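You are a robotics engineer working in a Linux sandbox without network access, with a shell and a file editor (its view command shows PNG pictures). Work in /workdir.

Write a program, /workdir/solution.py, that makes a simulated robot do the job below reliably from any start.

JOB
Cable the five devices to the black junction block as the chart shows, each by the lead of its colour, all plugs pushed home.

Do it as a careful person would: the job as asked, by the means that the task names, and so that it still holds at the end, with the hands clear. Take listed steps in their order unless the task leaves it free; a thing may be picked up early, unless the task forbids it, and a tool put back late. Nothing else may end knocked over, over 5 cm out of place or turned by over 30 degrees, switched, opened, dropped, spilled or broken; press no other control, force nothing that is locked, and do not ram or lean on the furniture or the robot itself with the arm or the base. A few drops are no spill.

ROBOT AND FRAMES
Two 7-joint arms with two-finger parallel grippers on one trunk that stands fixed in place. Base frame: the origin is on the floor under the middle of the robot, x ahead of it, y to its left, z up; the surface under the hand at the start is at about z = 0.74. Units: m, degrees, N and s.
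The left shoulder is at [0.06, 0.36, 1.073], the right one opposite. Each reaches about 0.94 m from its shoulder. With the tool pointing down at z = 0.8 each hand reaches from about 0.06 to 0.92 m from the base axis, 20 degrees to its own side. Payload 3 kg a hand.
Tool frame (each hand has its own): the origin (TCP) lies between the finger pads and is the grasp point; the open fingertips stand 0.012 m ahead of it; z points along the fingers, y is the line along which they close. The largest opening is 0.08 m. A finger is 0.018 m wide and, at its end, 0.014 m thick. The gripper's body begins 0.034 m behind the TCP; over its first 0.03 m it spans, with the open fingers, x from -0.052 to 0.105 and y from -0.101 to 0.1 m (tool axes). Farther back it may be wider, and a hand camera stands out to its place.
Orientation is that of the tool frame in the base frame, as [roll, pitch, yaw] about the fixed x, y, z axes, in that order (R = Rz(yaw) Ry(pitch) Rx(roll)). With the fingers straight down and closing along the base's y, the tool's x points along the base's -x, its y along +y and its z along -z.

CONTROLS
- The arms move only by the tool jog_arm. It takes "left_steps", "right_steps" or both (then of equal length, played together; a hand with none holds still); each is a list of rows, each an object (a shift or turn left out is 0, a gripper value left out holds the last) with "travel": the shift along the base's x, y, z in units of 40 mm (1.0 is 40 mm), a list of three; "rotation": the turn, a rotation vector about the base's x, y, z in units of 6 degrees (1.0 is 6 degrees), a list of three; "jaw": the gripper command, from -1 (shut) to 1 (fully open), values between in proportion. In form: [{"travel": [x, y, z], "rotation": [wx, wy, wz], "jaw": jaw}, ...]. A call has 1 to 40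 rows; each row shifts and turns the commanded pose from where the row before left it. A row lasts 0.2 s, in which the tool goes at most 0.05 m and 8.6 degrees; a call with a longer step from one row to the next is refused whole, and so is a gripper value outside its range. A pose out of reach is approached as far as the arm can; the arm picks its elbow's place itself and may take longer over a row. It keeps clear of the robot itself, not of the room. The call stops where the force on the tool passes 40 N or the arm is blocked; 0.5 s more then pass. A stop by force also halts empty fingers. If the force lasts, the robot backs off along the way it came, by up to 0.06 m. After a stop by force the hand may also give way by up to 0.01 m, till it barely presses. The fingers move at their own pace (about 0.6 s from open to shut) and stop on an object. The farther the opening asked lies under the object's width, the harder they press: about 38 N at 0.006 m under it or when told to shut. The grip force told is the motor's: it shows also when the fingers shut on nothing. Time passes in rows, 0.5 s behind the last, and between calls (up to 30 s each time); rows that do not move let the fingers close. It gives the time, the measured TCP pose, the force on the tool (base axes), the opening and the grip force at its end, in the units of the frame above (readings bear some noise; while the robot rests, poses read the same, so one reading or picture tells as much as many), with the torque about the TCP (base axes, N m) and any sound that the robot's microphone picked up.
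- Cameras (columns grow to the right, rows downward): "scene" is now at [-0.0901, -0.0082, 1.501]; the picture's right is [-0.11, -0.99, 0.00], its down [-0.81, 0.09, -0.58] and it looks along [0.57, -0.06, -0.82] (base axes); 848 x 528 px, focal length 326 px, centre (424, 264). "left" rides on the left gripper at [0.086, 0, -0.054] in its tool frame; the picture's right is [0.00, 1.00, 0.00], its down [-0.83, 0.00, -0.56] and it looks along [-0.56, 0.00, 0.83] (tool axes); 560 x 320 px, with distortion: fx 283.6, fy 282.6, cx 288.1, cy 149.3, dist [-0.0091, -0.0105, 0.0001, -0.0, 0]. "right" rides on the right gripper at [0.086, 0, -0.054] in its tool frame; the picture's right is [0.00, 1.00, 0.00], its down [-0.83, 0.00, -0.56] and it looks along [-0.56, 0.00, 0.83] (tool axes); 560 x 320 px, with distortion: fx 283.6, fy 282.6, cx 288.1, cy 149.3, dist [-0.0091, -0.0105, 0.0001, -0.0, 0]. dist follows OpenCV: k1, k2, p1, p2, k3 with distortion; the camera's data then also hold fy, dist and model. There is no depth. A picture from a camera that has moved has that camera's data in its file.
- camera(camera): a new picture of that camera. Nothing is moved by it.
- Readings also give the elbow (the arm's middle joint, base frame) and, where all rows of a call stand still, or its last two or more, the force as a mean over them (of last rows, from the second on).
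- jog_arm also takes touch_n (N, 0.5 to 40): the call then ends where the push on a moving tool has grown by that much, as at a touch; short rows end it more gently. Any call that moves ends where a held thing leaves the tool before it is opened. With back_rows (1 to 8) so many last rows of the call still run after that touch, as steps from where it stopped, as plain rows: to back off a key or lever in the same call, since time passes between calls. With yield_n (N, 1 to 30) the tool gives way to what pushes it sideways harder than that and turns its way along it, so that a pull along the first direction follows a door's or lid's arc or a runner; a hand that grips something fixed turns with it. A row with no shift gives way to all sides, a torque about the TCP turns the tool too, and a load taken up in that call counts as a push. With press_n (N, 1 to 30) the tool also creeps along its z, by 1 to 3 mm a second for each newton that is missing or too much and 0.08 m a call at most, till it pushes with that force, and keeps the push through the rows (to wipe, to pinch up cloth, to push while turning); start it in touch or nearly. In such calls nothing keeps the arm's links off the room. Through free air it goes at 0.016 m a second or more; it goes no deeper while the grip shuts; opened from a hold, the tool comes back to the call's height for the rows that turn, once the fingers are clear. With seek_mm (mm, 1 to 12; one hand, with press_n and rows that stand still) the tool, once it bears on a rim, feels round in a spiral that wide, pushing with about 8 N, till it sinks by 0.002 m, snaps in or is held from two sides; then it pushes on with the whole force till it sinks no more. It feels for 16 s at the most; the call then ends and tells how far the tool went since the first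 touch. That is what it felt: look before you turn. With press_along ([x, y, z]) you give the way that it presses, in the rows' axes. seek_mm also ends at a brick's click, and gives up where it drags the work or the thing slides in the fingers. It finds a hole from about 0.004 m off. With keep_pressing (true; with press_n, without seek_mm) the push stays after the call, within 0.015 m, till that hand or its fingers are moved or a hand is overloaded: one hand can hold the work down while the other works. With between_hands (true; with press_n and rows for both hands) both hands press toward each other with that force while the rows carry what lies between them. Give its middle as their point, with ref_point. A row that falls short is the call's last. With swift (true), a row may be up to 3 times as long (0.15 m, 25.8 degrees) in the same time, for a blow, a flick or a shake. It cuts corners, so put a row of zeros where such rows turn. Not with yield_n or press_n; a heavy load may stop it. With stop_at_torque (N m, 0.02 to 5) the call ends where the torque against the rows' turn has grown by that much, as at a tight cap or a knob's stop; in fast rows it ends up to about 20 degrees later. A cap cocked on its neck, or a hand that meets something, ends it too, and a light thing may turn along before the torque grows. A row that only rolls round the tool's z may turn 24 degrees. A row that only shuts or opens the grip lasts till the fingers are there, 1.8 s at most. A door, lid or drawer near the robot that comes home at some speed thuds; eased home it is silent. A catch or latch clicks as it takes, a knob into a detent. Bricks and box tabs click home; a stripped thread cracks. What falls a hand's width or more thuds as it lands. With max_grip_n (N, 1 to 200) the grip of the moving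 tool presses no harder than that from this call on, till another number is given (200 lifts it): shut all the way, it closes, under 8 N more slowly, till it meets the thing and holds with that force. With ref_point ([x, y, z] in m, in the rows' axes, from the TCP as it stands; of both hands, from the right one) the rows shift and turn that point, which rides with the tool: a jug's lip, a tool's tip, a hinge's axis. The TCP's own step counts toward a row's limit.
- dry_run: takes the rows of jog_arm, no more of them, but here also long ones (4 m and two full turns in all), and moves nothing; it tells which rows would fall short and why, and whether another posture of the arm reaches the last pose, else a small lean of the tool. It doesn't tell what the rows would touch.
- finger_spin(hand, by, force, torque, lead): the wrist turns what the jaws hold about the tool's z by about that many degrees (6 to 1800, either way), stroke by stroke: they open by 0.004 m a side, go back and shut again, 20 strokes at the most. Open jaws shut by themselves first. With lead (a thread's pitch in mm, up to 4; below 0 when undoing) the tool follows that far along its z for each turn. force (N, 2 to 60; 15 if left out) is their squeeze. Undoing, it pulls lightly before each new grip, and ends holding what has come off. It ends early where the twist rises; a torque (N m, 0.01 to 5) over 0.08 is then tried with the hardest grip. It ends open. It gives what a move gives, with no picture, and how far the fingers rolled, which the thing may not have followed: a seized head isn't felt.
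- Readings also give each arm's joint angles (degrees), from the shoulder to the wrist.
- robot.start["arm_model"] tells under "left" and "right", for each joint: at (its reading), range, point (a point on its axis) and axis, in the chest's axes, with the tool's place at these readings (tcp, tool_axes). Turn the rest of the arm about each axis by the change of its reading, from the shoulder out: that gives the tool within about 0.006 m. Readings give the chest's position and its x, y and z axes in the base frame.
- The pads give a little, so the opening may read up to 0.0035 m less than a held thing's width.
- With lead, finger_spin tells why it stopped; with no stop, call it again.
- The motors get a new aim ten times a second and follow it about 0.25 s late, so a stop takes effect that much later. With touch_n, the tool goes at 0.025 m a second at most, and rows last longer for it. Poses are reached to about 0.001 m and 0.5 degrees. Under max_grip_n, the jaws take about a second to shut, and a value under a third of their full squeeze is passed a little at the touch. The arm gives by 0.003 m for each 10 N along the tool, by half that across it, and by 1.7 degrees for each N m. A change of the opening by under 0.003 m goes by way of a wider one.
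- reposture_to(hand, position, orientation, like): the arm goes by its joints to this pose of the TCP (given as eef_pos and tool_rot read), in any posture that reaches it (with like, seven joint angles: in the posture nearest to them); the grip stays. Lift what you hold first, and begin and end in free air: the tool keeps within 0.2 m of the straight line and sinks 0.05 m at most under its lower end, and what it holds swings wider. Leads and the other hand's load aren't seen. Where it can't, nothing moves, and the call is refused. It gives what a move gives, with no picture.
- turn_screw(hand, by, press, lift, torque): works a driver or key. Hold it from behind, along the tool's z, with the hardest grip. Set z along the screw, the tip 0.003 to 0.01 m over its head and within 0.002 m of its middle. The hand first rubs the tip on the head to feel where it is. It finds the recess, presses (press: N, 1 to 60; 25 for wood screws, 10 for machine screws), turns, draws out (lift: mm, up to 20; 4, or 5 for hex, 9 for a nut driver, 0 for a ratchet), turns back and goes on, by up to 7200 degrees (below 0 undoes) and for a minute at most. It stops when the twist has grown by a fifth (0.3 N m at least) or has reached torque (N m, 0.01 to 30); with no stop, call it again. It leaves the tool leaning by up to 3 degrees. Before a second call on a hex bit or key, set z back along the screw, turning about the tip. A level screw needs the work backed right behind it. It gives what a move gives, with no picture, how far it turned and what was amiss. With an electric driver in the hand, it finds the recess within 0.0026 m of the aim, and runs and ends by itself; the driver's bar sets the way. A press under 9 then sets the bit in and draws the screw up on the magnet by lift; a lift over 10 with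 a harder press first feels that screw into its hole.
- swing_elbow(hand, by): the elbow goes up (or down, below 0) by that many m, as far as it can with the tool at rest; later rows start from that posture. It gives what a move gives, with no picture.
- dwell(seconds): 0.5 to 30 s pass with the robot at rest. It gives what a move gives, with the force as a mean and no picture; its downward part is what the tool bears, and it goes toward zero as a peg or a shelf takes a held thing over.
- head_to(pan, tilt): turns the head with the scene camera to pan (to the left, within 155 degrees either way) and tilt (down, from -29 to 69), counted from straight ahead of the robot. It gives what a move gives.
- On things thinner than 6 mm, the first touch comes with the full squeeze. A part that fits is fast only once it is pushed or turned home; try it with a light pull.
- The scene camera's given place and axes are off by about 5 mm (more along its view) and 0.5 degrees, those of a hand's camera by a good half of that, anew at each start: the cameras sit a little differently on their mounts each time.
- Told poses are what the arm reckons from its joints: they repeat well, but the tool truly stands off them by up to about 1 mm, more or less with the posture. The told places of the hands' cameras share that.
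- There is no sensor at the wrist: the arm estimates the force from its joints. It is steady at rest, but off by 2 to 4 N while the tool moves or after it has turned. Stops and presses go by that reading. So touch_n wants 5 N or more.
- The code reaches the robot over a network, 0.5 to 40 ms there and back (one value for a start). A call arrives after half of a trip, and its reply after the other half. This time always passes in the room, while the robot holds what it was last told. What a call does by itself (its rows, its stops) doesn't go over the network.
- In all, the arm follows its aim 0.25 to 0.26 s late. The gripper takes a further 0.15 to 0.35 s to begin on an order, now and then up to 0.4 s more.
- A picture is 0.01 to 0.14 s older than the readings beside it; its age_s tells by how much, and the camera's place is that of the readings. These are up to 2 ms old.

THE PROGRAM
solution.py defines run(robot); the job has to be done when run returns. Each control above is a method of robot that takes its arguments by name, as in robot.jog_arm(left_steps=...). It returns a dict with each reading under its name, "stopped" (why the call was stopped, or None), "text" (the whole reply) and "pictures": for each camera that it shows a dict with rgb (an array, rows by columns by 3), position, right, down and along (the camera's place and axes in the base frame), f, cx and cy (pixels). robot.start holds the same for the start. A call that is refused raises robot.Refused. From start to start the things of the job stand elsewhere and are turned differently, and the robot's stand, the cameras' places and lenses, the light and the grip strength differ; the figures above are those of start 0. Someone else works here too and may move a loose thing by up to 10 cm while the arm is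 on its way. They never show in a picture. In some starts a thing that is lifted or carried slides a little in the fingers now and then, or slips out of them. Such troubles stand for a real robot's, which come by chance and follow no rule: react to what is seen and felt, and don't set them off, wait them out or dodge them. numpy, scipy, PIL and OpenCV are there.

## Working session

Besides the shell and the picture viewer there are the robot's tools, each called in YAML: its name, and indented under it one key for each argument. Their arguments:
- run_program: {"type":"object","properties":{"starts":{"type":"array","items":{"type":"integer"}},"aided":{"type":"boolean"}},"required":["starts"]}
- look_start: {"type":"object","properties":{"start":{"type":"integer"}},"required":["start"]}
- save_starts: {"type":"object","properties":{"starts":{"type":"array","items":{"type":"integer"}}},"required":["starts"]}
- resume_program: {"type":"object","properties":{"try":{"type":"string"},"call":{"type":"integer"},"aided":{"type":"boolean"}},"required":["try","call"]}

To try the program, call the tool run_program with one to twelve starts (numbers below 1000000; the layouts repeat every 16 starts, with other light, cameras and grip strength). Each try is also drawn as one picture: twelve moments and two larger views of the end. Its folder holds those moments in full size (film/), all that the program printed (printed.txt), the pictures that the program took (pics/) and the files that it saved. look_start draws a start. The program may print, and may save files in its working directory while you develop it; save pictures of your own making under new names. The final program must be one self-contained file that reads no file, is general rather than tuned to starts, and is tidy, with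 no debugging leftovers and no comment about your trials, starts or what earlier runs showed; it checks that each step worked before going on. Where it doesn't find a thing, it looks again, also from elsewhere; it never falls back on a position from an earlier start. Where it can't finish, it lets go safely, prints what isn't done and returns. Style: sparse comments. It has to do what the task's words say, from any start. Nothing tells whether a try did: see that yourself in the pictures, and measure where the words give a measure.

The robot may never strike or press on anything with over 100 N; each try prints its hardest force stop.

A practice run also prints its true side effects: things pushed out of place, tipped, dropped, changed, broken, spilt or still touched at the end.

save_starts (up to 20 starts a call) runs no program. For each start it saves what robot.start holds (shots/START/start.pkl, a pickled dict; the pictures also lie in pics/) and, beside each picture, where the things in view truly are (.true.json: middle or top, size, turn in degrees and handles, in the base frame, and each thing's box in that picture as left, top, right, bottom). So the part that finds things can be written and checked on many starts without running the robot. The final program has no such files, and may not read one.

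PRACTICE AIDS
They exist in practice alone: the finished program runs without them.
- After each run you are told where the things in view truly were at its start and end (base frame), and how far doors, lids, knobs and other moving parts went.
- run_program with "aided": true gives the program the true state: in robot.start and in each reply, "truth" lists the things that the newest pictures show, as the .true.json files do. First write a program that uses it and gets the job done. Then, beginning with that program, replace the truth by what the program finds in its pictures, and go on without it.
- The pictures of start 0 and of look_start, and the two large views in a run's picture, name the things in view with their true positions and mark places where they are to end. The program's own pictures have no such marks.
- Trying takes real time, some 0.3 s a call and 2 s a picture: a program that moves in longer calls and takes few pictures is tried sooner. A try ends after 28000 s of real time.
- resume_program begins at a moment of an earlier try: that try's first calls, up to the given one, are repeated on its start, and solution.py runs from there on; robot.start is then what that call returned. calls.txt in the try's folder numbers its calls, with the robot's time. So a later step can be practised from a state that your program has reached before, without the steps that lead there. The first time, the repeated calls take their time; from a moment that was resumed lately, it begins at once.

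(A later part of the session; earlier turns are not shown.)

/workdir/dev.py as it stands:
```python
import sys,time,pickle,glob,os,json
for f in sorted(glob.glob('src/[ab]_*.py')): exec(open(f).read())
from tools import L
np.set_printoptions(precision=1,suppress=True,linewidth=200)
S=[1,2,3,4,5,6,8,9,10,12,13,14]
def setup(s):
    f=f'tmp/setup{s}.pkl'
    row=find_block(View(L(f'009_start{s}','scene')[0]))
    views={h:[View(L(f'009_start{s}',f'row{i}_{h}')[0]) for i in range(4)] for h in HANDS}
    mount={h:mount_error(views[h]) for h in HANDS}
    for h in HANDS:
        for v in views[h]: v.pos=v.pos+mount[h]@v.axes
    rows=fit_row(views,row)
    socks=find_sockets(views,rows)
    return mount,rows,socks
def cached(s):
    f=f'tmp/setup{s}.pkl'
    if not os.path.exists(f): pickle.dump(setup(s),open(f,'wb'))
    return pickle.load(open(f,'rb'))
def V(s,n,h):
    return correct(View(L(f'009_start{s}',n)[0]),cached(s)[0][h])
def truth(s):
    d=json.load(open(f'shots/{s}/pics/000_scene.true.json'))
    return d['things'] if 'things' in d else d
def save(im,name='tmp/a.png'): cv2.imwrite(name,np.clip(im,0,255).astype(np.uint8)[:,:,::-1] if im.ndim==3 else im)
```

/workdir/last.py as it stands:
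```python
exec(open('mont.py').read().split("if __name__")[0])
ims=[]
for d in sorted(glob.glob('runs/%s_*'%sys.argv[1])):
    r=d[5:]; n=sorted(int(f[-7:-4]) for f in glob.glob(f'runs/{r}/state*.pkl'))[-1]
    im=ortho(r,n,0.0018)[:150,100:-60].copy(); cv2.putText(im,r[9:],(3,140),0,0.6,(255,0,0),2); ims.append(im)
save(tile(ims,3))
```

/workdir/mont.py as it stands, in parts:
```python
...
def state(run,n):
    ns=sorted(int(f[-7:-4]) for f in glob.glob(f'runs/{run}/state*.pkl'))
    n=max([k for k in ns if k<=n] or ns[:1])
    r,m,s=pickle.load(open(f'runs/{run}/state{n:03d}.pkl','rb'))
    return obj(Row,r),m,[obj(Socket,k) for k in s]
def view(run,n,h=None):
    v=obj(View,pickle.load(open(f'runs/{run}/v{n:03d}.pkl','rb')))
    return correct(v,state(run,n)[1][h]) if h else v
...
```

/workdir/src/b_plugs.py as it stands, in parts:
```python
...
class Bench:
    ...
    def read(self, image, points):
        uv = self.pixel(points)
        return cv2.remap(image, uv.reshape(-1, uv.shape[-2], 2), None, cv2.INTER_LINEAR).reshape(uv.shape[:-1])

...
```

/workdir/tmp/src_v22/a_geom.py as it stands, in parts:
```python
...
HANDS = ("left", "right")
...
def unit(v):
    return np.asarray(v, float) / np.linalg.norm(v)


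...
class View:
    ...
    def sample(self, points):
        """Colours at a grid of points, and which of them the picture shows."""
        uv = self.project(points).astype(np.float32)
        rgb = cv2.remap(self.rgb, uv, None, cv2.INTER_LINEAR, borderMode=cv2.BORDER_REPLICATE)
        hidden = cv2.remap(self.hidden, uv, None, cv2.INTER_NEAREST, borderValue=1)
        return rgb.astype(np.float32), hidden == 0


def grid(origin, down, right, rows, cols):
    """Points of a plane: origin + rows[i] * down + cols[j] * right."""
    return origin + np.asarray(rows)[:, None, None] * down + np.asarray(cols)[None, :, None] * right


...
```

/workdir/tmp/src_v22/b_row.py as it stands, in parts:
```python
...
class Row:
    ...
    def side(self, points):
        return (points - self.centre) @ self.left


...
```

```bash
cd /workdir; cp -r src tmp/src_v23; ./lg.sh 023_start18 023_start19 023_start17 023_start22 023_start25 023_start28 | cut -c1-330; python last.py 023
```

```text
== 023_start18

v9 l gr(243,151)>196 (side,92,4,1.0) |spot d0.245 u0.580 r gr(229,-382)>-40 (side,-88,4,1.0) |spot d0.245 u0.050 s.84 s.84 put 
v13 l pu(176,253)>98 (side,91,4,1.0) |spot d0.245 u-0.050 r pu(165,-280)>-184 (side,-89,4,1.0) |spot d0.245 u-0.580 s.85 s.87 put 
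v17 r bl(111,-292)>-403 (ends,0,12,1.62) |spot d0.185 u-0.580 l bl(115,241)>-86 (side,90,4,1.0) |spot d0.185 u-0.050 e.74 s.88 put 
v21 l ye(60,165)>6 (ends,-6,12,1.64) |spot d0.130 u-0.050 r ye(100,-367)>-294 (ends,-5,12,1.64) |spot d0.130 u-0.580 e.9 e.89 put 
v25 l or(90,337)>306 (ends,2,12,1.63) |spot d0.200 u0.580 r or(48,-192)>52 (ends,1,12,1.62) |spot d0.200 u0.050 e.91 e.87 put 
v29 r ye(135,-49)>6 (final,88,20,0.0) f.85 OK 
v32 r bl(188,-49)>-86 (final,91,20,0.0) f.88 OK 
v35 l or(199,46)>52 (final,-92,20,0.0) f.87 OK 
v38 r gr(246,48)>-40 (final,-91,20,0.0) f.89 OK 
v41 l pu(247,-52)>98 (final,90,20,0.0) f.84 OK 
v44 r pu(250,-337)>-184 (final,-94,20,0.0) s.89 put 
v47 [cf1]r pu(219,-311)>-184 (final,-91,20,0.0) f.87 OK 
v50 l gr(250,388)>196 (final,93,20,0.0) f.84 OK 
v53 r ye(144,-448)>-294 (final,-78,20,0.0) f.85 OK 
v56 l or(204,499)>306 (final,88,20,0.0) f.86 OK 
v59 r bl(181,-521)>-403 (final,-88,20,0.0) f.92 OK 
v62 |check_row v68 []
== 023_start19

v9 [cf3]l gr(241,95)>194 (ends,5,12,1.64) |spot d0.270 u0.580 r gr(196,-436)>-42 (side,-85,4,1.0) |spot d0.270 u0.050 e.87 s.84 put 
v13 [cf2]r bl(127,-230)>-406 (side,-76,4,1.3) |spot d0.245 u-0.580 l bl(232,291)>-88 (side,95,4,1.0) |spot d0.245 u-0.050 s.89 s.86 put 
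v17 r ye(29,-343)>-296 (corners,18,26,2.46) |spot d0.200 u-0.580 l ye(102,180)>4 (ends,1,12,1.62) |spot d0.200 u-0.050 c.9 e.9 |move [right, left] {step: 0.03} SHORT None stopped in row 6 (right hand): the held thing left the tool; the commanded pose is |put False d0.213 u-0.586 d0.199 u-0.038 |move [right] {} SHORT None None [(
v21 [cf2]r ye(76,-423)>-296 (ends,6,12,1.64) |spot d0.170 u-0.580 l ye(206,-17)>4 (side,-21,4,1.3) |spot d0.170 u-0.050 e.9 s.88 put 
v25 l or(64,195)>304 (ends,-18,12,1.68) |spot d0.210 u0.580 r or(123,-320)>50 (side,-76,4,1.12) |spot d0.210 u0.050 e.89 s.83 |move [left, right] {step: 0.03} SHORT None stopped in row 20 (left hand): the held thing left the tool; the commanded pose is |put False d0.210 u0.588 d0.211 u0.048 
v29 l pu(40,119)>96 (corners,-18,20,1.79) |spot d0.175 u-0.050 r pu(142,-405)>-186 (side,-102,4,1.0) |spot d0.175 u-0.580 c.88 |move [left] {max_grip_n: 12} SHORT None stopped in row 1 (left hand): the held thing left the tool; the commanded pose is now s.84 |HEARD thud jog_arm |move [left, right] {step: 0.03} SHORT thud stopped
v33 l ye(171,273)>4 (side,54,4,1.54) |spot d0.210 u-0.050 r ye(242,-251)>-296 (side,-96,4,1.3) |spot d0.210 u-0.580 s.8 s.8 put 
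v37 [cf5]l or(244,239)>304 (corners,-171,20,2.28) |spot d0.215 u0.580 r or(183,-283)>50 (ends,6,12,1.64) |spot d0.215 u0.050 c.9 e.85 |move [left, right] {step: 0.03} SHORT None stopped in row 18 (right hand): the held thing left the tool; the commanded pose i |put False d0.207 u0.588 d0.215 u0.039 
v41 [cf2]l ye(225,268)>4 (ends,-1,-25,2.03) |spot d0.215 u-0.050 r ye(235,-259)>-296 (side,-97,4,1.54) |spot d0.215 u-0.580 e.86 s.85 put 
v45 [cf2]l pu(131,-46)>96 (final,85,20,0.0) f.82 OK 
v48 l ye(216,-52)>4 (final,86,20,0.0) f.83 OK 
v51 l or(219,45)>50 (final,-92,20,0.0) f.86 OK |from [-19. 0. -0.4] 
     ~ [-7.5 -0.6 -0.2] F[-2. 0. 0.] w0.0139 None : the force on the tool changed by as much as was asked; the commanded pose 
     ~ [-14.1 0. 0. ] F[ 2. 1. -0.] w0.0139 None 
     ~ [ 2.7 1.5 -1.8] F[ 0. 0. -2.] w0.0139 snap : it sank and bears again, or is held from two sides; the commanded pose is 
v54 l bl(262,-55)>-88 (final,95,20,0.0) f.85 |push False [-5.8 5. 2.9] w 0.0139 None None [-74. -64. 118. 122. 83. 34. -8.] |from [-19.1 0.1 0.4] 
     ~ [-6.9 -0.4 -0.7] F[ 1. 3. -1.] w0.0139 None : the force on the tool changed by as much as was asked; the commanded pos 
     ~ [-15.4 1.1 1. ] F[ 2. 3. -1.] w0.0139 None 
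     ~ [-5.9 3.7 4.4] F[-8. 4. -3.] w0.0139 None 
     ~ [-12.5 0.3 0.8] F[4. 2. 1.] w0.0139 None 
     ~ [-5.8 5. 2.9] F[-6. 3. -2.] w0.0139 None put 
v57 l bl(185,-31)>-88 (final,65,20,0.32) f.81 OK 
v60 l gr(270,48)>-42 (final,-91,20,0.0) f.86 OK |move [left] {} SHORT None None [(([0.482, 0.13 , 0.896]), ([ 30., 22., 5., 114., 164., -33., -134.]))] 
v63 r pu(177,-367)>-186 (final,-93,20,0.0) f.85 OK 
v66 l gr(260,386)>194 (final,102,20,0.3) f.81 OK 
v69 l or(242,479)>304 (final,93,20,0.0) f.86 OK 
v72 r ye(224,-431)>-296 (final,-96,20,0.3) f.83 OK 
v75 [cf7]r bl(251,-492)>-406 (ends,-6,-25,1.97) e.9 put 
v78 [cf2]r bl(181,-498)>-406 (final,-75,20,0.0) f.9 OK 
v81 |check_row v87 []
== 023_start17

v9 [cf11]l gr(259,205)>199 (ends,-2,-25,1.96) |spot d0.245 u0.580 r gr(274,-327)>-37 (ends,-1,-25,1.95) |spot d0.245 u0.050 e.9 e.81 put 
v13 [cf4]r bl(211,-196)>-400 (side,-95,4,1.3) |spot d0.250 u-0.580 l bl(167,335)>-83 (side,86,4,1.0) |spot d0.250 u-0.050 s.9 s.86 put 
v17 l pu(170,151)>101 (side,88,4,1.0) |spot d0.190 u-0.050 r pu(195,-380)>-181 (side,-87,4,1.0) |spot d0.190 u-0.580 s.84 s.87 put 
v21 r or(19,-208)>55 (ends,2,26,2.17) |spot d0.200 u0.050 l or(96,319)>309 (ends,5,12,1.64) |spot d0.200 u0.580 e.92 e.9 |move [right, left] {step: 0.03} SHORT None stopped in row 3 (left hand): the held thing left the tool; the commanded pose is  |put False d0.199 u0.041 d0.197 u0.590 
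v25 r ye(47,-314)>-291 (ends,5,12,1.64) |spot d0.220 u-0.580 l ye(109,215)>9 (side,100,4,1.3) |spot d0.220 u-0.050 e.88 s.84 put |move [right] {} SHORT None None [(([ 0.333, -0.498, 0.839]), ([-164., 8., 142., 174., 47., 5., -68.]))] 
v29 [cf2]r bl(251,-581)>-400 (ends,-1,-25,1.95) |spot d0.270 u-0.580 l bl(256,-49)>-83 (ends,4,12,1.63) |spot d0.270 u-0.050 e.91 e.93 put 
v33 [cf4]r bl(273,-580)>-400 (side,88,4,1.35) |spot d0.270 u-0.580 l bl(269,-49)>-83 (side,89,4,1.09) |spot d0.270 u-0.050 |move [left, right] {} SHORT None stopped in row 11 (left hand): the arm was blocked (arm near the other arm); the commanded p CLOSE-NONE 
v35 [cf4]r bl(273,-579)>-400 (ends,-2,-25,2.1) |spot d0.270 u-0.580 l bl(270,-50)>-83 (side,89,4,1.09) |spot d0.270 u-0.050 CLOSE-NONE 
v37 l or(27,298)>309 (cable,26,4,3.4) |spot d0.195 u0.580 r or(134,27)>55 (side,-8,4,1.0) |spot d0.195 u0.050 c.76 s.88 put 
v41 l pu(177,-51)>101 (final,86,20,0.0) f.82 OK 
v44 l or(195,49)>55 (final,-89,20,0.0) f.9 OK |move [left] {} SHORT None None [(([0.464, 0.22 , 0.908]), ([ 5., 16., 20., 124., 163., -33., -142.]))] 
v47 l ye(216,-46)>9 (final,87,20,0.0) f.84 OK 
v50 l gr(245,44)>-37 (final,-89,20,0.0) f.92 OK |move [left] {} SHORT None None [(([0.486, 0.121, 0.892]), ([ 31., 24., 4., 112., 164., -33., -132.]))] 
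v53 l bl(270,-50)>-83 (final,89,20,0.0) f.87 OK 
v56 r ye(227,-434)>-291 (final,-94,20,0.0) f.88 OK 
v59 r pu(201,-341)>-181 (final,-101,20,0.0) f.87 OK 
v62 l gr(250,392)>199 (final,96,20,0.0) f.8 OK 
v65 l or(167,482)>309 (final,88,20,0.0) f.84 OK 
v68 [cf10]r bl(269,-479)>-400 (ends,-8,-25,2.92) e.9 put 
v71 [cf2]r bl(182,-494)>-400 (final,-77,20,0.0) f.9 OK 
v74 |check_row v80 []
== 023_start22

v9 l bl(220,339)>-96 (side,94,4,1.0) |spot d0.270 u-0.050 r bl(230,-190)>-415 (side,-100,4,1.0) |spot d0.270 u-0.580 s.84 s.86 |move [left, right] {step: 0.03} SHORT None stopped in row 13 (left hand): the arm was blocked (arm near the other arm); the c put |move [right] {} SHORT None None [(([ 0.306, -0.448, 0.84 ]), ([-59., -8
v13 [cf1]l bl(235,126)>-96 (ends,-2,12,1.63) |spot d0.265 u-0.050 r bl(252,-406)>-415 (side,-94,4,1.24) |spot d0.265 u-0.580 e.65 CLOSE-NONE 
v17 [cf5]r bl(252,-408)>-415 (ends,-4,-25,1.96) |spot d0.265 u-0.580 l bl(237,125)>-96 (side,89,4,1.56) |spot d0.265 u-0.050 e.77 s.62 |take False w 0.0205 z0.7568 
v21 [cf4]r bl(253,-407)>-415 (ends,-4,-25,1.96) |spot d0.265 u-0.580 l bl(231,126)>-96 (ends,-3,12,1.75) |spot d0.265 u-0.050 e.77 e.88 put 
v25 [cf3]l gr(249,150)>187 (side,99,24,1.2) |spot d0.245 u0.580 r gr(130,-372)>-50 (side,-80,4,1.0) |spot d0.245 u0.050 s.85 |move [left] {} SHORT None None [(([0.308, 0.107, 0.863]), ([-25., -20., 80., 161., 36., 32., 119.]))] |move [left] {} SHORT None None [(([0.308, 0.107, 0.863]), ([-25., -20., 80., 161., 36., 32., 119.]))]
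v28 [cf1]l gr(249,150)>187 (ends,9,12,1.65) |spot d0.245 u0.580 r gr(130,-372)>-50 (side,-80,4,1.0) |spot d0.245 u0.050 e.87 CLOSE-NONE 
v32 [cf3]l ye(95,197)>-4 (ends,2,12,1.63) |spot d0.235 u-0.050 r ye(79,-337)>-305 (ends,2,12,1.63) |spot d0.235 u-0.580 e.88 e.83 put 
v36 l gr(249,148)>187 (ends,11,12,1.66) |spot d0.245 u0.580 r gr(130,-373)>-50 (ends,10,12,1.65) |spot d0.245 u0.050 e.87 CLOSE-NONE 
v40 [cf3]r gr(130,-374)>-50 (corners,24,20,1.73) |spot d0.245 u0.050 l gr(249,146)>187 (ends,12,12,1.66) |spot d0.245 u0.580 c.85 e.87 put 
v44 [cf2]l pu(25,109)>88 (corners,-14,26,2.61) |spot d0.170 u-0.050 r pu(61,-424)>-195 (ends,0,12,1.62) |spot d0.170 u-0.580 c.87 e.81 put 
v48 r or(25,-273)>42 (corners,13,26,1.9) |spot d0.180 u0.050 l or(54,260)>297 (ends,-1,12,1.62) |spot d0.180 u0.580 c.91 |move [right] {max_grip_n: 12} SHORT None stopped in row 1 (right hand): the held thing left the tool; the commanded pose is n e.88 put 
v52 r pu(170,-52)>88 (final,91,20,0.0) f.81 OK 
v55 r or(174,45)>42 (final,-74,20,0.3) f.87 OK 
v58 r gr(242,54)>-50 (final,-99,20,0.0) f.84 OK 
v61 r ye(235,-50)>-4 (ends,1,12,1.77) e.77 put 
v64 r ye(184,-25)>-4 (final,90,20,0.0) f.83 OK 
v67 r bl(264,-51)>-96 (final,92,20,0.0) f.87 OK |move [right] {} SHORT None None [(([ 0.475, -0.202, 0.908]), ([ 12., 17., 15., 121., 164., -33., -142.]))] 
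v70 r ye(224,-448)>-305 (final,-96,20,0.3) f.8 OK |move [right] {} SHORT None None [(([ 0.484, -0.35 , 0.88 ]), ([-123., -28., 110., 136., -118., -32., 119.]))] 
v73 l gr(230,384)>187 (final,91,20,0.0) f.83 OK 
v76 r pu(168,-371)>-195 (final,-85,20,0.0) f.87 OK 
v79 l or(189,490)>297 (final,87,20,0.0) f.81 OK |from [-19.1 0.1 -0.5] 
     ~ [-10.8 1. -0.2] F[-3. -1. -1.] w0.0137 None : the force on the tool changed by as much as was asked; the commanded pos 
     ~ [-14.3 -1. -0.3] F[ 2. -1. -1.] w0.0137 None 
     ~ [-0.4 -1.4 -0.3] F[-1. -1. -2.] w0.0137 snap : it sank and bears again, or is held from two sides; the commanded pose  
v82 r bl(249,-493)>-415 (final,-94,20,0.0) f.86 OK 
v85 |check_row v91 []
== 023_start25

v9 l pu(134,257)>85 (side,86,4,1.0) |spot d0.150 u-0.050 r pu(160,-275)>-197 (side,-93,4,1.0) |spot d0.150 u-0.580 s.83 s.86 put 
v13 r bl(235,-313)>-416 (ends,-11,12,1.66) |spot d0.185 u-0.580 l bl(255,217)>-98 (side,96,4,1.0) |spot d0.185 u-0.050 e.86 s.86 put 
v17 [cf3]l gr(279,100)>183 (ends,-10,12,1.65) |spot d0.245 u0.580 r gr(209,-420)>-53 (side,-89,4,1.3) |spot d0.245 u0.050 e.9 CLOSE-NONE |move [left] {} SHORT None None [(([0.29 , 0.181, 0.868]), ([-17., -61., 85., 174., 90., 55., -22.]))] 
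v21 [cf6]l gr(280,98)>183 (ends,-9,12,1.65) |spot d0.245 u0.580 r gr(208,-423)>-53 (ends,2,12,1.63) |spot d0.245 u0.050 e.89 CLOSE-NONE |move [left] {} SHORT None None [(([0.277, 0.161, 0.962]), ([-111., 14., 162., 150., 164., -33., -124.]))] 
v25 [cf3]r or(30,-221)>39 (corners,10,20,1.71) |spot d0.220 u0.050 l or(90,295)>293 (ends,-9,12,1.65) |spot d0.220 u0.580 c.92 e.9 put 
v29 [cf6]r gr(207,-427)>-53 (side,-87,4,2.1) |spot d0.270 u0.050 l gr(280,94)>183 (ends,-8,-25,1.98) |spot d0.270 u0.580 CLOSE-NONE 
v32 [cf8]l gr(280,93)>183 (ends,-8,-25,1.98) |spot d0.270 u0.580 r gr(208,-427)>-53 (corners,18,20,1.71) |spot d0.270 u0.050 e.84 c.89 put |move [right] {} SHORT None None [(([0.283, 0.066, 0.889]), ([ -94., -26., 165., 114., 162., -33., -106.]))] 
v36 [cf2]l ye(38,96)>-6 (corners,-18,20,1.71) |spot d0.245 u-0.050 r ye(79,-433)>-306 (ends,-4,12,1.63) |spot d0.245 u-0.580 c.92 e.9 put 
v40 l pu(148,-51)>85 (ends,0,12,1.62) e.87 put 
v43 l pu(139,-55)>85 (final,90,20,0.0) f.86 OK |from [-19.3 0.1 -0. ] 
     ~ [-10.9 -0. -0.2] F[-2. -1. 0.] w0.0136 None : the force on the tool changed by as much as was asked; the commanded pos 
     ~ [-14.2 -0.3 0.2] F[ 1. -1. 0.] w0.0136 None 
     ~ [-0.9 1.5 -0.4] F[-0. -1. -2.] w0.0136 snap : it sank and bears again, or is held from two sides; the commanded pose i 
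v46 r bl(184,-52)>-98 (final,90,20,0.3) f.88 OK 
v49 l or(215,52)>39 (final,-93,20,0.0) f.87 OK 
v52 l ye(242,-55)>-6 (final,93,20,0.0) f.86 OK |from [-20.4 -0.9 -0.6] 
     ~ [-10.3 -1. 0.1] F[-2. -1. 0.] w0.0136 None : the force on the tool changed by as much as was asked; the commanded pose 
     ~ [-14.3 0.3 0. ] F[ 1. -2. -0.] w0.0136 None 
     ~ [-0.3 1. -0.9] F[-2. -0. -1.] w0.0136 snap : it sank and bears again, or is held from two sides; the commanded pose is 
v55 l gr(266,53)>-53 (final,-93,20,0.0) f.87 OK 
v58 r bl(178,-549)>-416 (final,-88,20,0.0) f.9 OK 
v61 [cf1]l or(215,474)>293 (final,89,20,0.0) f.86 OK 
v64 [cf4]r pu(158,-364)>-197 (ends,1,12,1.62) e.7 |move [right] {step: 0.03} SHORT None stopped in row 4 (right hand): the held thing left the tool; the commanded pose is now t |put False d0.132 u-0.341 
v67 [cf1]r pu(119,-335)>-197 (final,-76,20,0.0) f.86 OK 
v70 [cf7]r ye(238,-438)>-306 (side,85,4,1.3) s.85 put 
v73 [cf1]r ye(182,-427)>-306 (final,-76,20,0.0) f.86 OK 
v76 [cf6]l gr(257,372)>183 (ends,9,-25,2.12) e.85 put 
v79 [cf2]l gr(187,362)>183 (final,80,20,0.0) f.82 OK 
v82 |check_row v88 []
== 023_start28

v9 l gr(250,125)>188 (side,92,4,1.0) |spot d0.270 u0.580 r gr(239,-405)>-47 (side,-89,4,1.0) |spot d0.270 u0.050 s.77 s.85 put 
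v13 l pu(228,75)>90 (side,108,4,1.3) |spot d0.245 u-0.050 r pu(127,-445)>-191 (side,-86,4,1.0) |spot d0.245 u-0.580 s.8 s.88 put 
v17 l bl(216,170)>-93 (side,93,4,1.0) |spot d0.185 u-0.050 r bl(163,-358)>-411 (side,-84,4,1.0) |spot d0.185 u-0.580 s.82 s.89 put 
v21 l or(152,260)>298 (side,95,4,1.0) |spot d0.180 u0.380 s.82 put 
v24 r or(41,-133)>44 (corners,19,20,2.67) |spot d0.215 u0.050 l or(177,378)>298 (side,98,4,1.24) |spot d0.215 u0.580 e.91 |FORCE jog_arm {touch_n: 6} stopped in row 2 (right hand): the force on the tool passed 160.7 |take False w 0.0173 z0.7585 
v27 r or(31,-147)>44 (cable,-7,4,4.19) |spot d0.215 u0.050 l or(172,347)>298 (side,98,4,1.24) |spot d0.215 u0.580 c.79 s.85 put 
v31 r ye(44,-323)>-302 (corners,19,20,1.72) |spot d0.220 u-0.580 l ye(92,206)>-1 (ends,5,12,1.64) |spot d0.220 u-0.050 c.87 e.91 put 
v35 l or(196,52)>44 (final,-76,20,0.0) f.88 OK 
v38 r bl(183,-54)>-93 (final,90,20,1.28) f.82 OK 
v41 l gr(267,49)>-47 (final,-89,20,0.0) f.84 OK 
v44 l ye(221,-46)>-1 (ends,1,12,1.86) e.91 put 
v47 l ye(197,-48)>-1 (final,92,20,0.0) f.82 OK 
v50 l pu(247,-50)>90 (final,91,20,0.0) f.81 OK 
v53 l gr(277,373)>188 (final,101,20,0.0) f.79 OK 
v56 r pu(234,-348)>-191 (final,-91,20,0.3) f.87 OK 
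v59 l or(218,480)>298 (final,93,20,0.0) f.82 OK 
v62 r ye(206,-454)>-302 (ends,-4,12,1.63) e.86 put 
v65 r ye(150,-430)>-302 (final,-72,20,0.0) f.88 OK 
v68 r bl(190,-546)>-411 (final,-94,20,0.0) f.88 OK 
v71 |check_row v77 []
```

View /workdir/tmp/a.png

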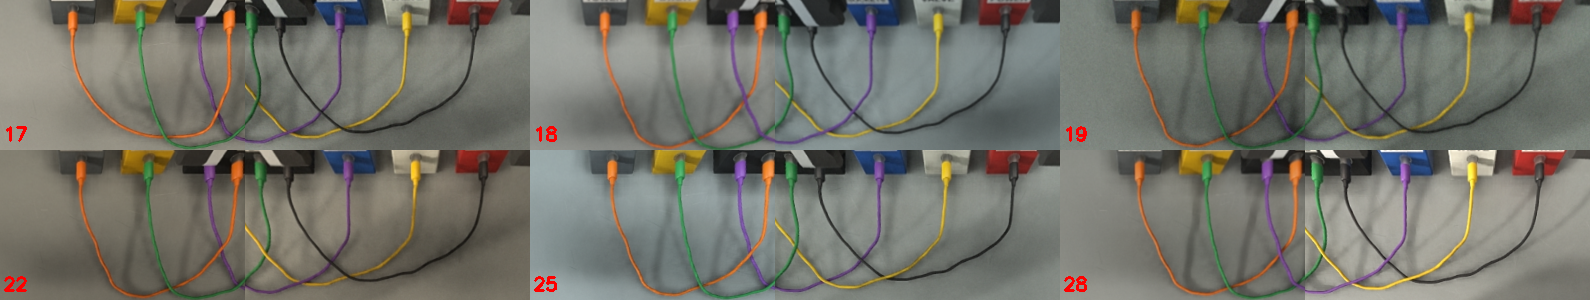

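```bash
cd /workdir; python mont.py 023_start19 9 13 17 21 25 29 33 37 41 45 60 75; grep -n -A12 "survey v29" runs/023_start19/log.txt | cut -c1-260
```

```text
68:T191 survey v29 or(213,578,93|0.80) or(214,49,-90|0.80) gr(270,50,-90|0.79) gr(270,580,89|0.75) pu(40,119,79|0.84) pu(142,-405,-102|0.82) ye(171,273,54|0.83) ye(242,-251,-96|0.80) bl(248,-585,-91|0.87) bl(263,-53,90|0.85)
69-  choose ('left', 'purple', 'd0.040 u0.119', 'to 0.096', ('corners', -18, 20, 1.79))
70-  spot d0.175 u-0.050
71-  choose ('right', 'purple', 'd0.142 u-0.405', 'to -0.186', ('side', -102, 4, 1.0))
72-  spot d0.175 u-0.580
73-  close v30 ('off', array([0.5, 0. , 0. ]), 0.88, 'corners', 20, 'z0.7552', 1.79)
74-    move ['left'] {'max_grip_n': 12} SHORT None stopped in row 1 (left hand): the held thing left the tool; the commanded pose is now the measured one 
75-  take True w 0.0458 z0.7547
76-  close v31 ('off', array([-1.5, -1.5,  0. ]), 0.84, 'side', 4, 'z0.7538', 1.0)
77-  take True w 0.0139 z0.7539
78-    HEARD thud jog_arm
79-    move ['left', 'right'] {'step': 0.03} SHORT thud stopped in row 11 (left hand): the held thing left the tool; the commanded pose is now the measured one 
80-  put False d0.185 u-0.039 d0.173 u-0.576
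```

View /workdir/tmp/a.png

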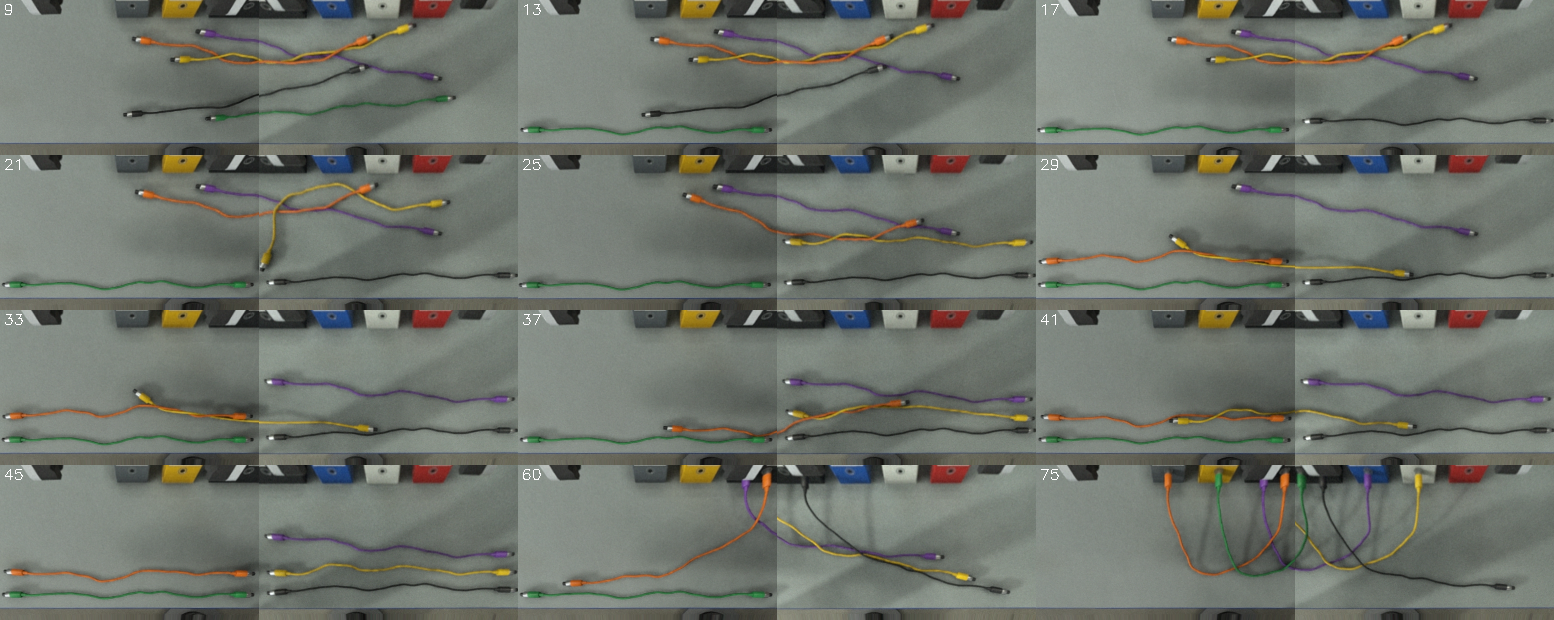

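```bash
cd /workdir; grep check_row runs/022_start17/log.txt runs/022_start26/log.txt; cat > tmp/prot.py <<'E'
exec(open('mont.py').read().split("if __name__")[0])
import re
ims=[]
for run in sys.argv[1:]:
    n=int(re.findall(r'check_row v(\d+)',open(f'runs/{run}/log.txt').read())[-1])
    row,m,S=state(run,n)
    views=[view(run,k,HANDS[(k-n+5)%2]) for k in range(n-5,n+1)]
    line=[]
    for s in S:
        v=min(views,key=lambda v:abs(row.side(v.pos)-s.side))
        pts=grid(s.pos,-row.ahead,-row.left,np.arange(-0.015,0.06,0.00025),np.arange(-0.018,0.018,0.00025))
        im=v.sample(pts)[0].copy(); im[60,:10]=(255,0,0); im[60+140,:10]=(255,0,0)
        line.append(im)
    ims.append(np.hstack(line))
save(np.vstack(ims))
E
python tmp/prot.py 022_start17 022_start26 023_start19
```

```text
runs/022_start17/log.txt:  check_row v91 []
runs/022_start26/log.txt:  check_row v79 []
```

View /workdir/tmp/a.png

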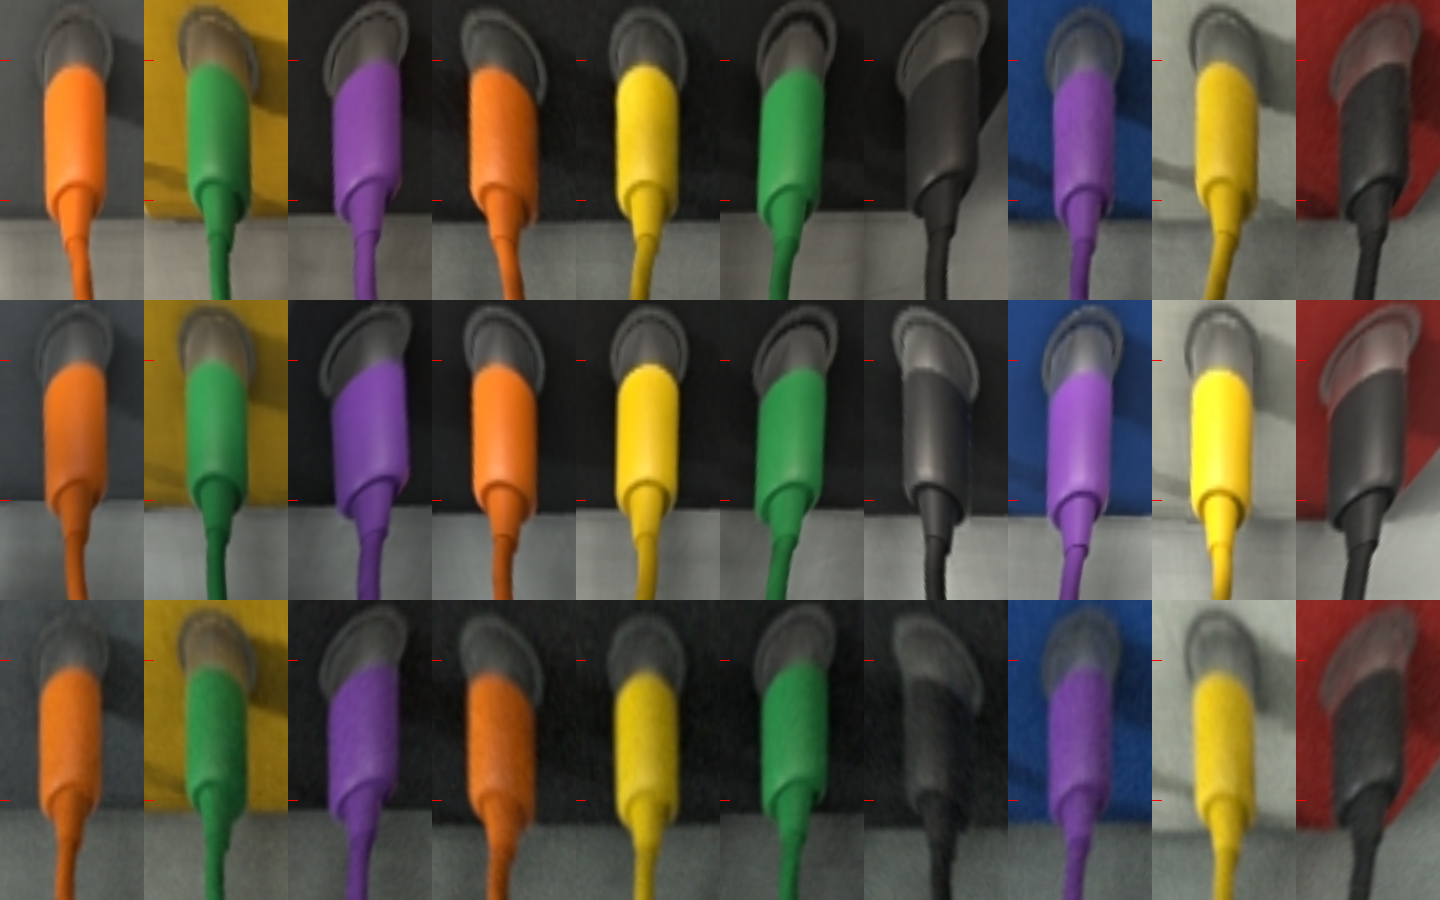

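```bash
cd /workdir; for r in 022_start17 022_start26; do grep -n -A14 "choose.*green.*to -0.0" runs/$r/log.txt | cut -c1-220 | tail -22; echo; done; head -c 1500 runs/022_start17/calls.txt; python - <<'E'
import pickle
s=pickle.load(open('/workdir/shots/0/start.pkl','rb'))
m=s['arm_model']['left']
print(m if len(str(m))<2500 else str(m)[:2500])
E
```

```text
35:  choose ('left', 'green', 'd0.296 u-0.026', 'to -0.037', ('final', -99, 20, 0.0))
36-  close v25 ('off', array([-1.5,  1. ,  0. ]), 0.89, 'final', 20, 'z0.7556', 0.0)
37-  take True w 0.0137 z0.7554
38-  push True [1.7 0.5 0.1] w 0.0137 snap None [  38.   43.    5.   99.  142.  -28. -106.]
39-    move ['left'] {} SHORT None None [(array([0.481, 0.129, 0.895]), array([  29.,   22.,    6.,  114.,  164.,  -32., -133.]))]
40-    reposture left True [ -3. -33.  -2. 151.  -2.  77.  -3.] 145.6
41-    reposture right True [ 22. -28.   1. 147.   6.  75.  20.] 148.5
42-T148 survey v27 or(89,309,92|0.90) or(18,-217,-78|0.87) gr(259,395,99|0.84) pu(170,151,87|0.89) pu(194,-382,-92|0.87) ye(131,-329,-87|0.91) ye(109,195,110|0.90) bl(217,-581,-91|0.87) bl(198,-52,86|0.86)
43-  choose ('left', 'orange', 'd0.089 u0.309', 'to 0.309', ('corners', -12, 20, 1.71))
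44-  close v28 ('off', array([0., 0., 0.]), 0.92, 'corners', 20, 'z0.7552', 1.71)
45-  take True w 0.055 z0.7548
46-  put True d0.184 u0.438 z0.7545
47-T172 survey v30 or(46,-84,-79|0.88) or(175,428,90|0.86) gr(259,394,100|0.85) pu(169,150,88|0.90) pu(194,-381,-92|0.84) ye(120,-208,-92|0.90) ye(189,309,126|0.89) bl(217,-582,-91|0.87) bl(200,-50,87|0.82)
48-  choose ('left', 'orange', 'd0.046 u-0.084', 'to 0.055', ('corners', 25, 26, 1.94))
49-  close v31 None

98:  choose ('left', 'green', 'd0.283 u-0.040', 'to -0.048', ('final', -96, 20, 0.0))
99-  close v49 ('off', array([0., 2., 0.]), 0.91, 'final', 20, 'z0.7556', 0.0)
100-  take True w 0.0138 z0.7553
101-  push True [1.2 0.7 0.3] w 0.0138 snap None [ 28.  45.  20. 102. 123. -33. -90.]
102-    move ['left'] {} SHORT None None [(array([0.48 , 0.133, 0.896]), array([  29.,   22.,    5.,  115.,  164.,  -33., -134.]))]
103-    reposture left True [ -9. -34.   2. 151.  -0.  77.  -7.] 402.2
104-    reposture right True [ 23. -27.   2. 146.   7.  75.  22.] 404.2
105-T404 survey v51 or(132,208,117|0.91) pu(236,-327,-86|0.87) ye(119,-355,-129|0.85) bl(140,-457,-64|0.92)
106-  choose ('right', 'black', 'd0.140 u-0.457', 'to -0.413', ('final', -64, 20, 0.0))
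107-  close v52 ('off', array([-0.5,  3. ,  0. ]), 0.89, 'final', 20, 'z0.7556', 0.0)
108-  take True w 0.0135 z0.7556
109-  push True [-1.   2.5  0.5] w 0.0135 snap stopped in row 10 (right hand): the force on the tool changed by as mu [-100.  -49.  120.  140.  106.   30.  -66.]
110-T429 survey v54 or(132,208,117|0.90) pu(234,-351,-111|0.87) ye(120,-354,-129|0.78)
111-  choose ('right', 'purple', 'd0.234 u-0.351', 'to -0.192', ('final', -111, 20, 0.0))
112-  close v55 ('off', array([-0.5,  3.5,  0. ]), 0.9, 'final', 20, 'z0.7556', 0.0)

1 2.7 s jog_arm
2 3.8 s head_to
3 3.8 s camera
4 8.6 s jog_arm
5 8.6 s camera
6 8.6 s camera
7 10.7 s jog_arm
8 10.7 s camera
9 10.7 s camera
10 12.2 s jog_arm
11 12.2 s camera
12 12.2 s camera
13 18.0 s jog_arm
14 18.0 s camera
15 18.1 s camera
16 23.7 s dry_run
17 23.7 s dry_run
18 23.8 s dry_run
19 23.8 s dry_run
20 23.8 s dry_run
21 23.8 s dry_run
22 26.9 s jog_arm
23 26.9 s camera
24 27.7 s dry_run
25 27.8 s dry_run
26 27.8 s dry_run
27 29.9 s jog_arm
28 31.5 s jog_arm
29 33.8 s jog_arm
30 36.9 s jog_arm
31 37.8 s jog_arm
32 38.9 s jog_arm
33 42.2 s jog_arm
34 42.2 s camera
35 42.3 s camera
36 47.2 s dry_run
37 51.3 s jog_arm
38 51.3 s camera
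39 51.8 s dry_run
40 52.9 s jog_arm
41 54.2 s jog_arm
42 55.3 s jog_arm
43 58.9 s jog_arm
44 59.8 s jog_arm
45 60.8 s jog_arm
46 64.3 s jog_arm
47 64.3 s camera
48 64.4 s camera
49 68.9 s dry_run
50 70.9 s jog_arm
51 71.0 s camera
52 71.7 s dry_run
53 72.9 s jog_arm
54 74.2 s jog_arm
55 76.6 s jog_arm
56 78.2 s jog_arm
57 79.5 s jog_arm
58 80.7 s jog_arm
59 83.9 s jog_arm
60 83.9 s camera
61 84.0 s camera
62 89.3 s dry_run
63 91.1 s jog_arm
64 91.1 s camera
65 94.4 s jog_arm
66 94.4 s camera
67 94.5 s camera
68 99.0 s dry_run
69 101.3 s jog_arm
70 101.3 s camera
71 102.3 s dry_run
72 105.0 s jog_arm
73 106.4 s jog_arm
74 108.7 s jog_arm
75 109.8 s jog_arm
76 112.0 s jog_arm
77 113.3 s jog_arm
78 116.7 s jog_arm
79 116.7 s camera
80 116.8 s camera
81 122.8 s dry_run
82 125.7 s jog_arm
83 125.7 s camera
84 126.3 s dry_run
85 127.9 s j{'at': [5.35, 0.66, 0.15, 124.9, 0.16, 54.38, 5.42], 'range': [[-164.0, 164.0], [-99.0, 99.0], [-164.0, 164.0], [6.0, 174.0], [-164.0, 164.0], [-33.0, 179.0], [-209.0, 119.0]], 'point': [[0.06, 0.36, 0.0], [0.06, 0.36, 0.0], [0.0636, 0.3597, 0.316], [0.1457, 0.3518, 0.315], [0.5045, 0.3173, 0.1589], [0.5045, 0.3173, 0.1589], [0.5922, 0.3087, 0.052]], 'axis': [[0.0, 0.0, -1.0], [0.0932, 0.9957, 0.0], [-0.0115, 0.0011, -0.9999], [0.0957, 0.9954, 0.0], [-0.8098, 0.0779, 0.5815], [0.0941, 0.9956, -0.0023], [-0.0009, 0.0024, 1.0]], 'slides': [False, False, False, False, False, False, False], 'tcp': [0.5923, 0.3085, -0.048], 'tool_axes': [[-1.0, -0.0003, -0.0009], [-0.0003, 1.0, -0.0024], [0.0009, -0.0024, -1.0]]}
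```

```bash
cd /workdir; cat > tmp/prot2.py <<'E'
exec(open('mont.py').read().split("if __name__")[0])
import re
res=[]
def gap(s,hand,v,row):
    depths=np.arange(0.004,0.02,0.0002)
    toward=v.pos-s.place[hand]; toward=unit(toward-(toward@row.ahead)*row.ahead); tang=np.cross(toward,row.ahead)
    pts=grid(s.place[hand]+0.0072*toward,-row.ahead,tang,depths,np.linspace(-0.0025,0.0025,7))
    prof=np.sqrt(v.sample(pts)[0].mean(1))
    ch=np.linalg.norm(prof[10:]-prof[:-10],axis=1)
    return depths[5:-5][ch.argmax()], ch.max()
for d in [d for p in sys.argv[1:] for d in sorted(glob.glob(f'runs/{p}_*'))]:
    run=d[5:]
    f=re.findall(r'check_row v(\d+)',open(f'runs/{run}/log.txt').read())
    if not f: continue
    n=int(f[-1])
    row,m,S=state(run,n)
    views=[(HANDS[(k-n+5)%2],view(run,k,HANDS[(k-n+5)%2])) for k in range(n-5,n+1)]
    line=[]
    for s in S:
        h,v=min(views,key=lambda v:abs(row.side(v[1].pos)-s.side))
        line.append(gap(s,h,v,row)[0]*1000)
    print(run,' '.join('%5.1f'%x for x in line)); res.append(line)
print(np.median(res,0), np.std(res,0))
E
python tmp/prot2.py 019 022 023
```

```text
019_start16  10.4  11.6  10.0  10.4  12.2  10.4   9.2   9.6   9.8  11.0
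019_start18  11.0  11.6  10.8  11.0  11.2  11.4  13.2  10.8  10.4  11.4
019_start19  10.4  11.4  10.2  11.0  11.6  10.0  10.4  11.0  10.6  10.8
019_start22  10.4  13.2  13.0  12.4  10.8  10.6  12.0  11.6  11.8  10.4
019_start23  10.6  11.0  10.8  10.4  10.4  10.4  11.4  10.6  10.6  11.8
019_start24  12.8  12.2  12.8  11.8  11.4  11.4  11.8  12.8  11.2   9.4
019_start25  10.2  10.2  11.0  10.6  10.8  11.0  11.2  11.2  10.8  11.6
019_start26  11.4  10.0   9.2  10.2  10.0  10.0  12.2   9.4  11.2  11.2
019_start27   9.8   9.8  10.2  10.0  10.6  10.8  11.4  10.6  10.8  11.6
019_start29  10.8  11.2  11.2  10.2  10.6  10.8  12.0  11.0  11.4  11.2
022_start17  10.8  10.6  10.6  10.2   9.6  13.2  11.0  11.8  10.2  11.2
022_start19  10.6  10.6  10.0  10.6  10.8  11.0  11.4  11.4  11.4  10.6
022_start20  11.2  10.6  10.0  11.0  11.0   9.0  10.4  11.0   9.4   9.8
022_start21  11.4  10.2  10.8  10.2  11.0  10.4  10.2  11.2  10.2  12.4
022_start22  10.8   9.6   9.6   9.2   9.8  10.2  11.2  11.4  10.6  11.0
022_start24  11.6  11.2  10.4  11.0  11.6  12.4  11.6  12.0  11.6   9.4
022_start25  10.2  10.6  11.4  10.4  11.6  11.2  10.4  10.8  10.8  10.2
022_start26   9.6   9.8  10.4  10.2  10.4  11.0  11.4  12.0  11.8  11.4
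022_start28  10.2  10.6  11.4  10.8   9.8  10.8   9.8  10.8  10.4  12.0
022_start30  10.8  10.6   9.8  11.6  11.2  10.8  12.4  10.0  12.4  11.4
022_start31  10.8  10.8  11.2  11.0  10.8  10.8  10.8  11.8  10.6  12.4
023_start17   8.6  10.2   9.8   9.2   9.2  10.2  11.2  10.0  10.2  10.8
023_start18  11.6  12.2  10.2  11.8  12.2  11.0  11.8  10.4  10.6  10.6
023_start19  10.8  11.0  10.4  12.0  12.0  11.4  12.8  10.0  14.2  11.8
023_start22   9.2  10.2  12.4   9.6  11.2  10.8  11.4  10.4  12.8  10.4
023_start25   8.6   9.6   9.2   8.4  10.6  11.4  11.6  11.2  11.2  11.4
023_start28  10.0  10.4  10.2  10.4  10.6  11.2  10.8  12.0  10.6  10.8
[10.6 10.6 10.4 10.4 10.8 10.8 11.4 11.  10.8 11.2] [0.9 0.8 0.9 0.9 0.8 0.8 0.9 0.8 1.  0.8]
```

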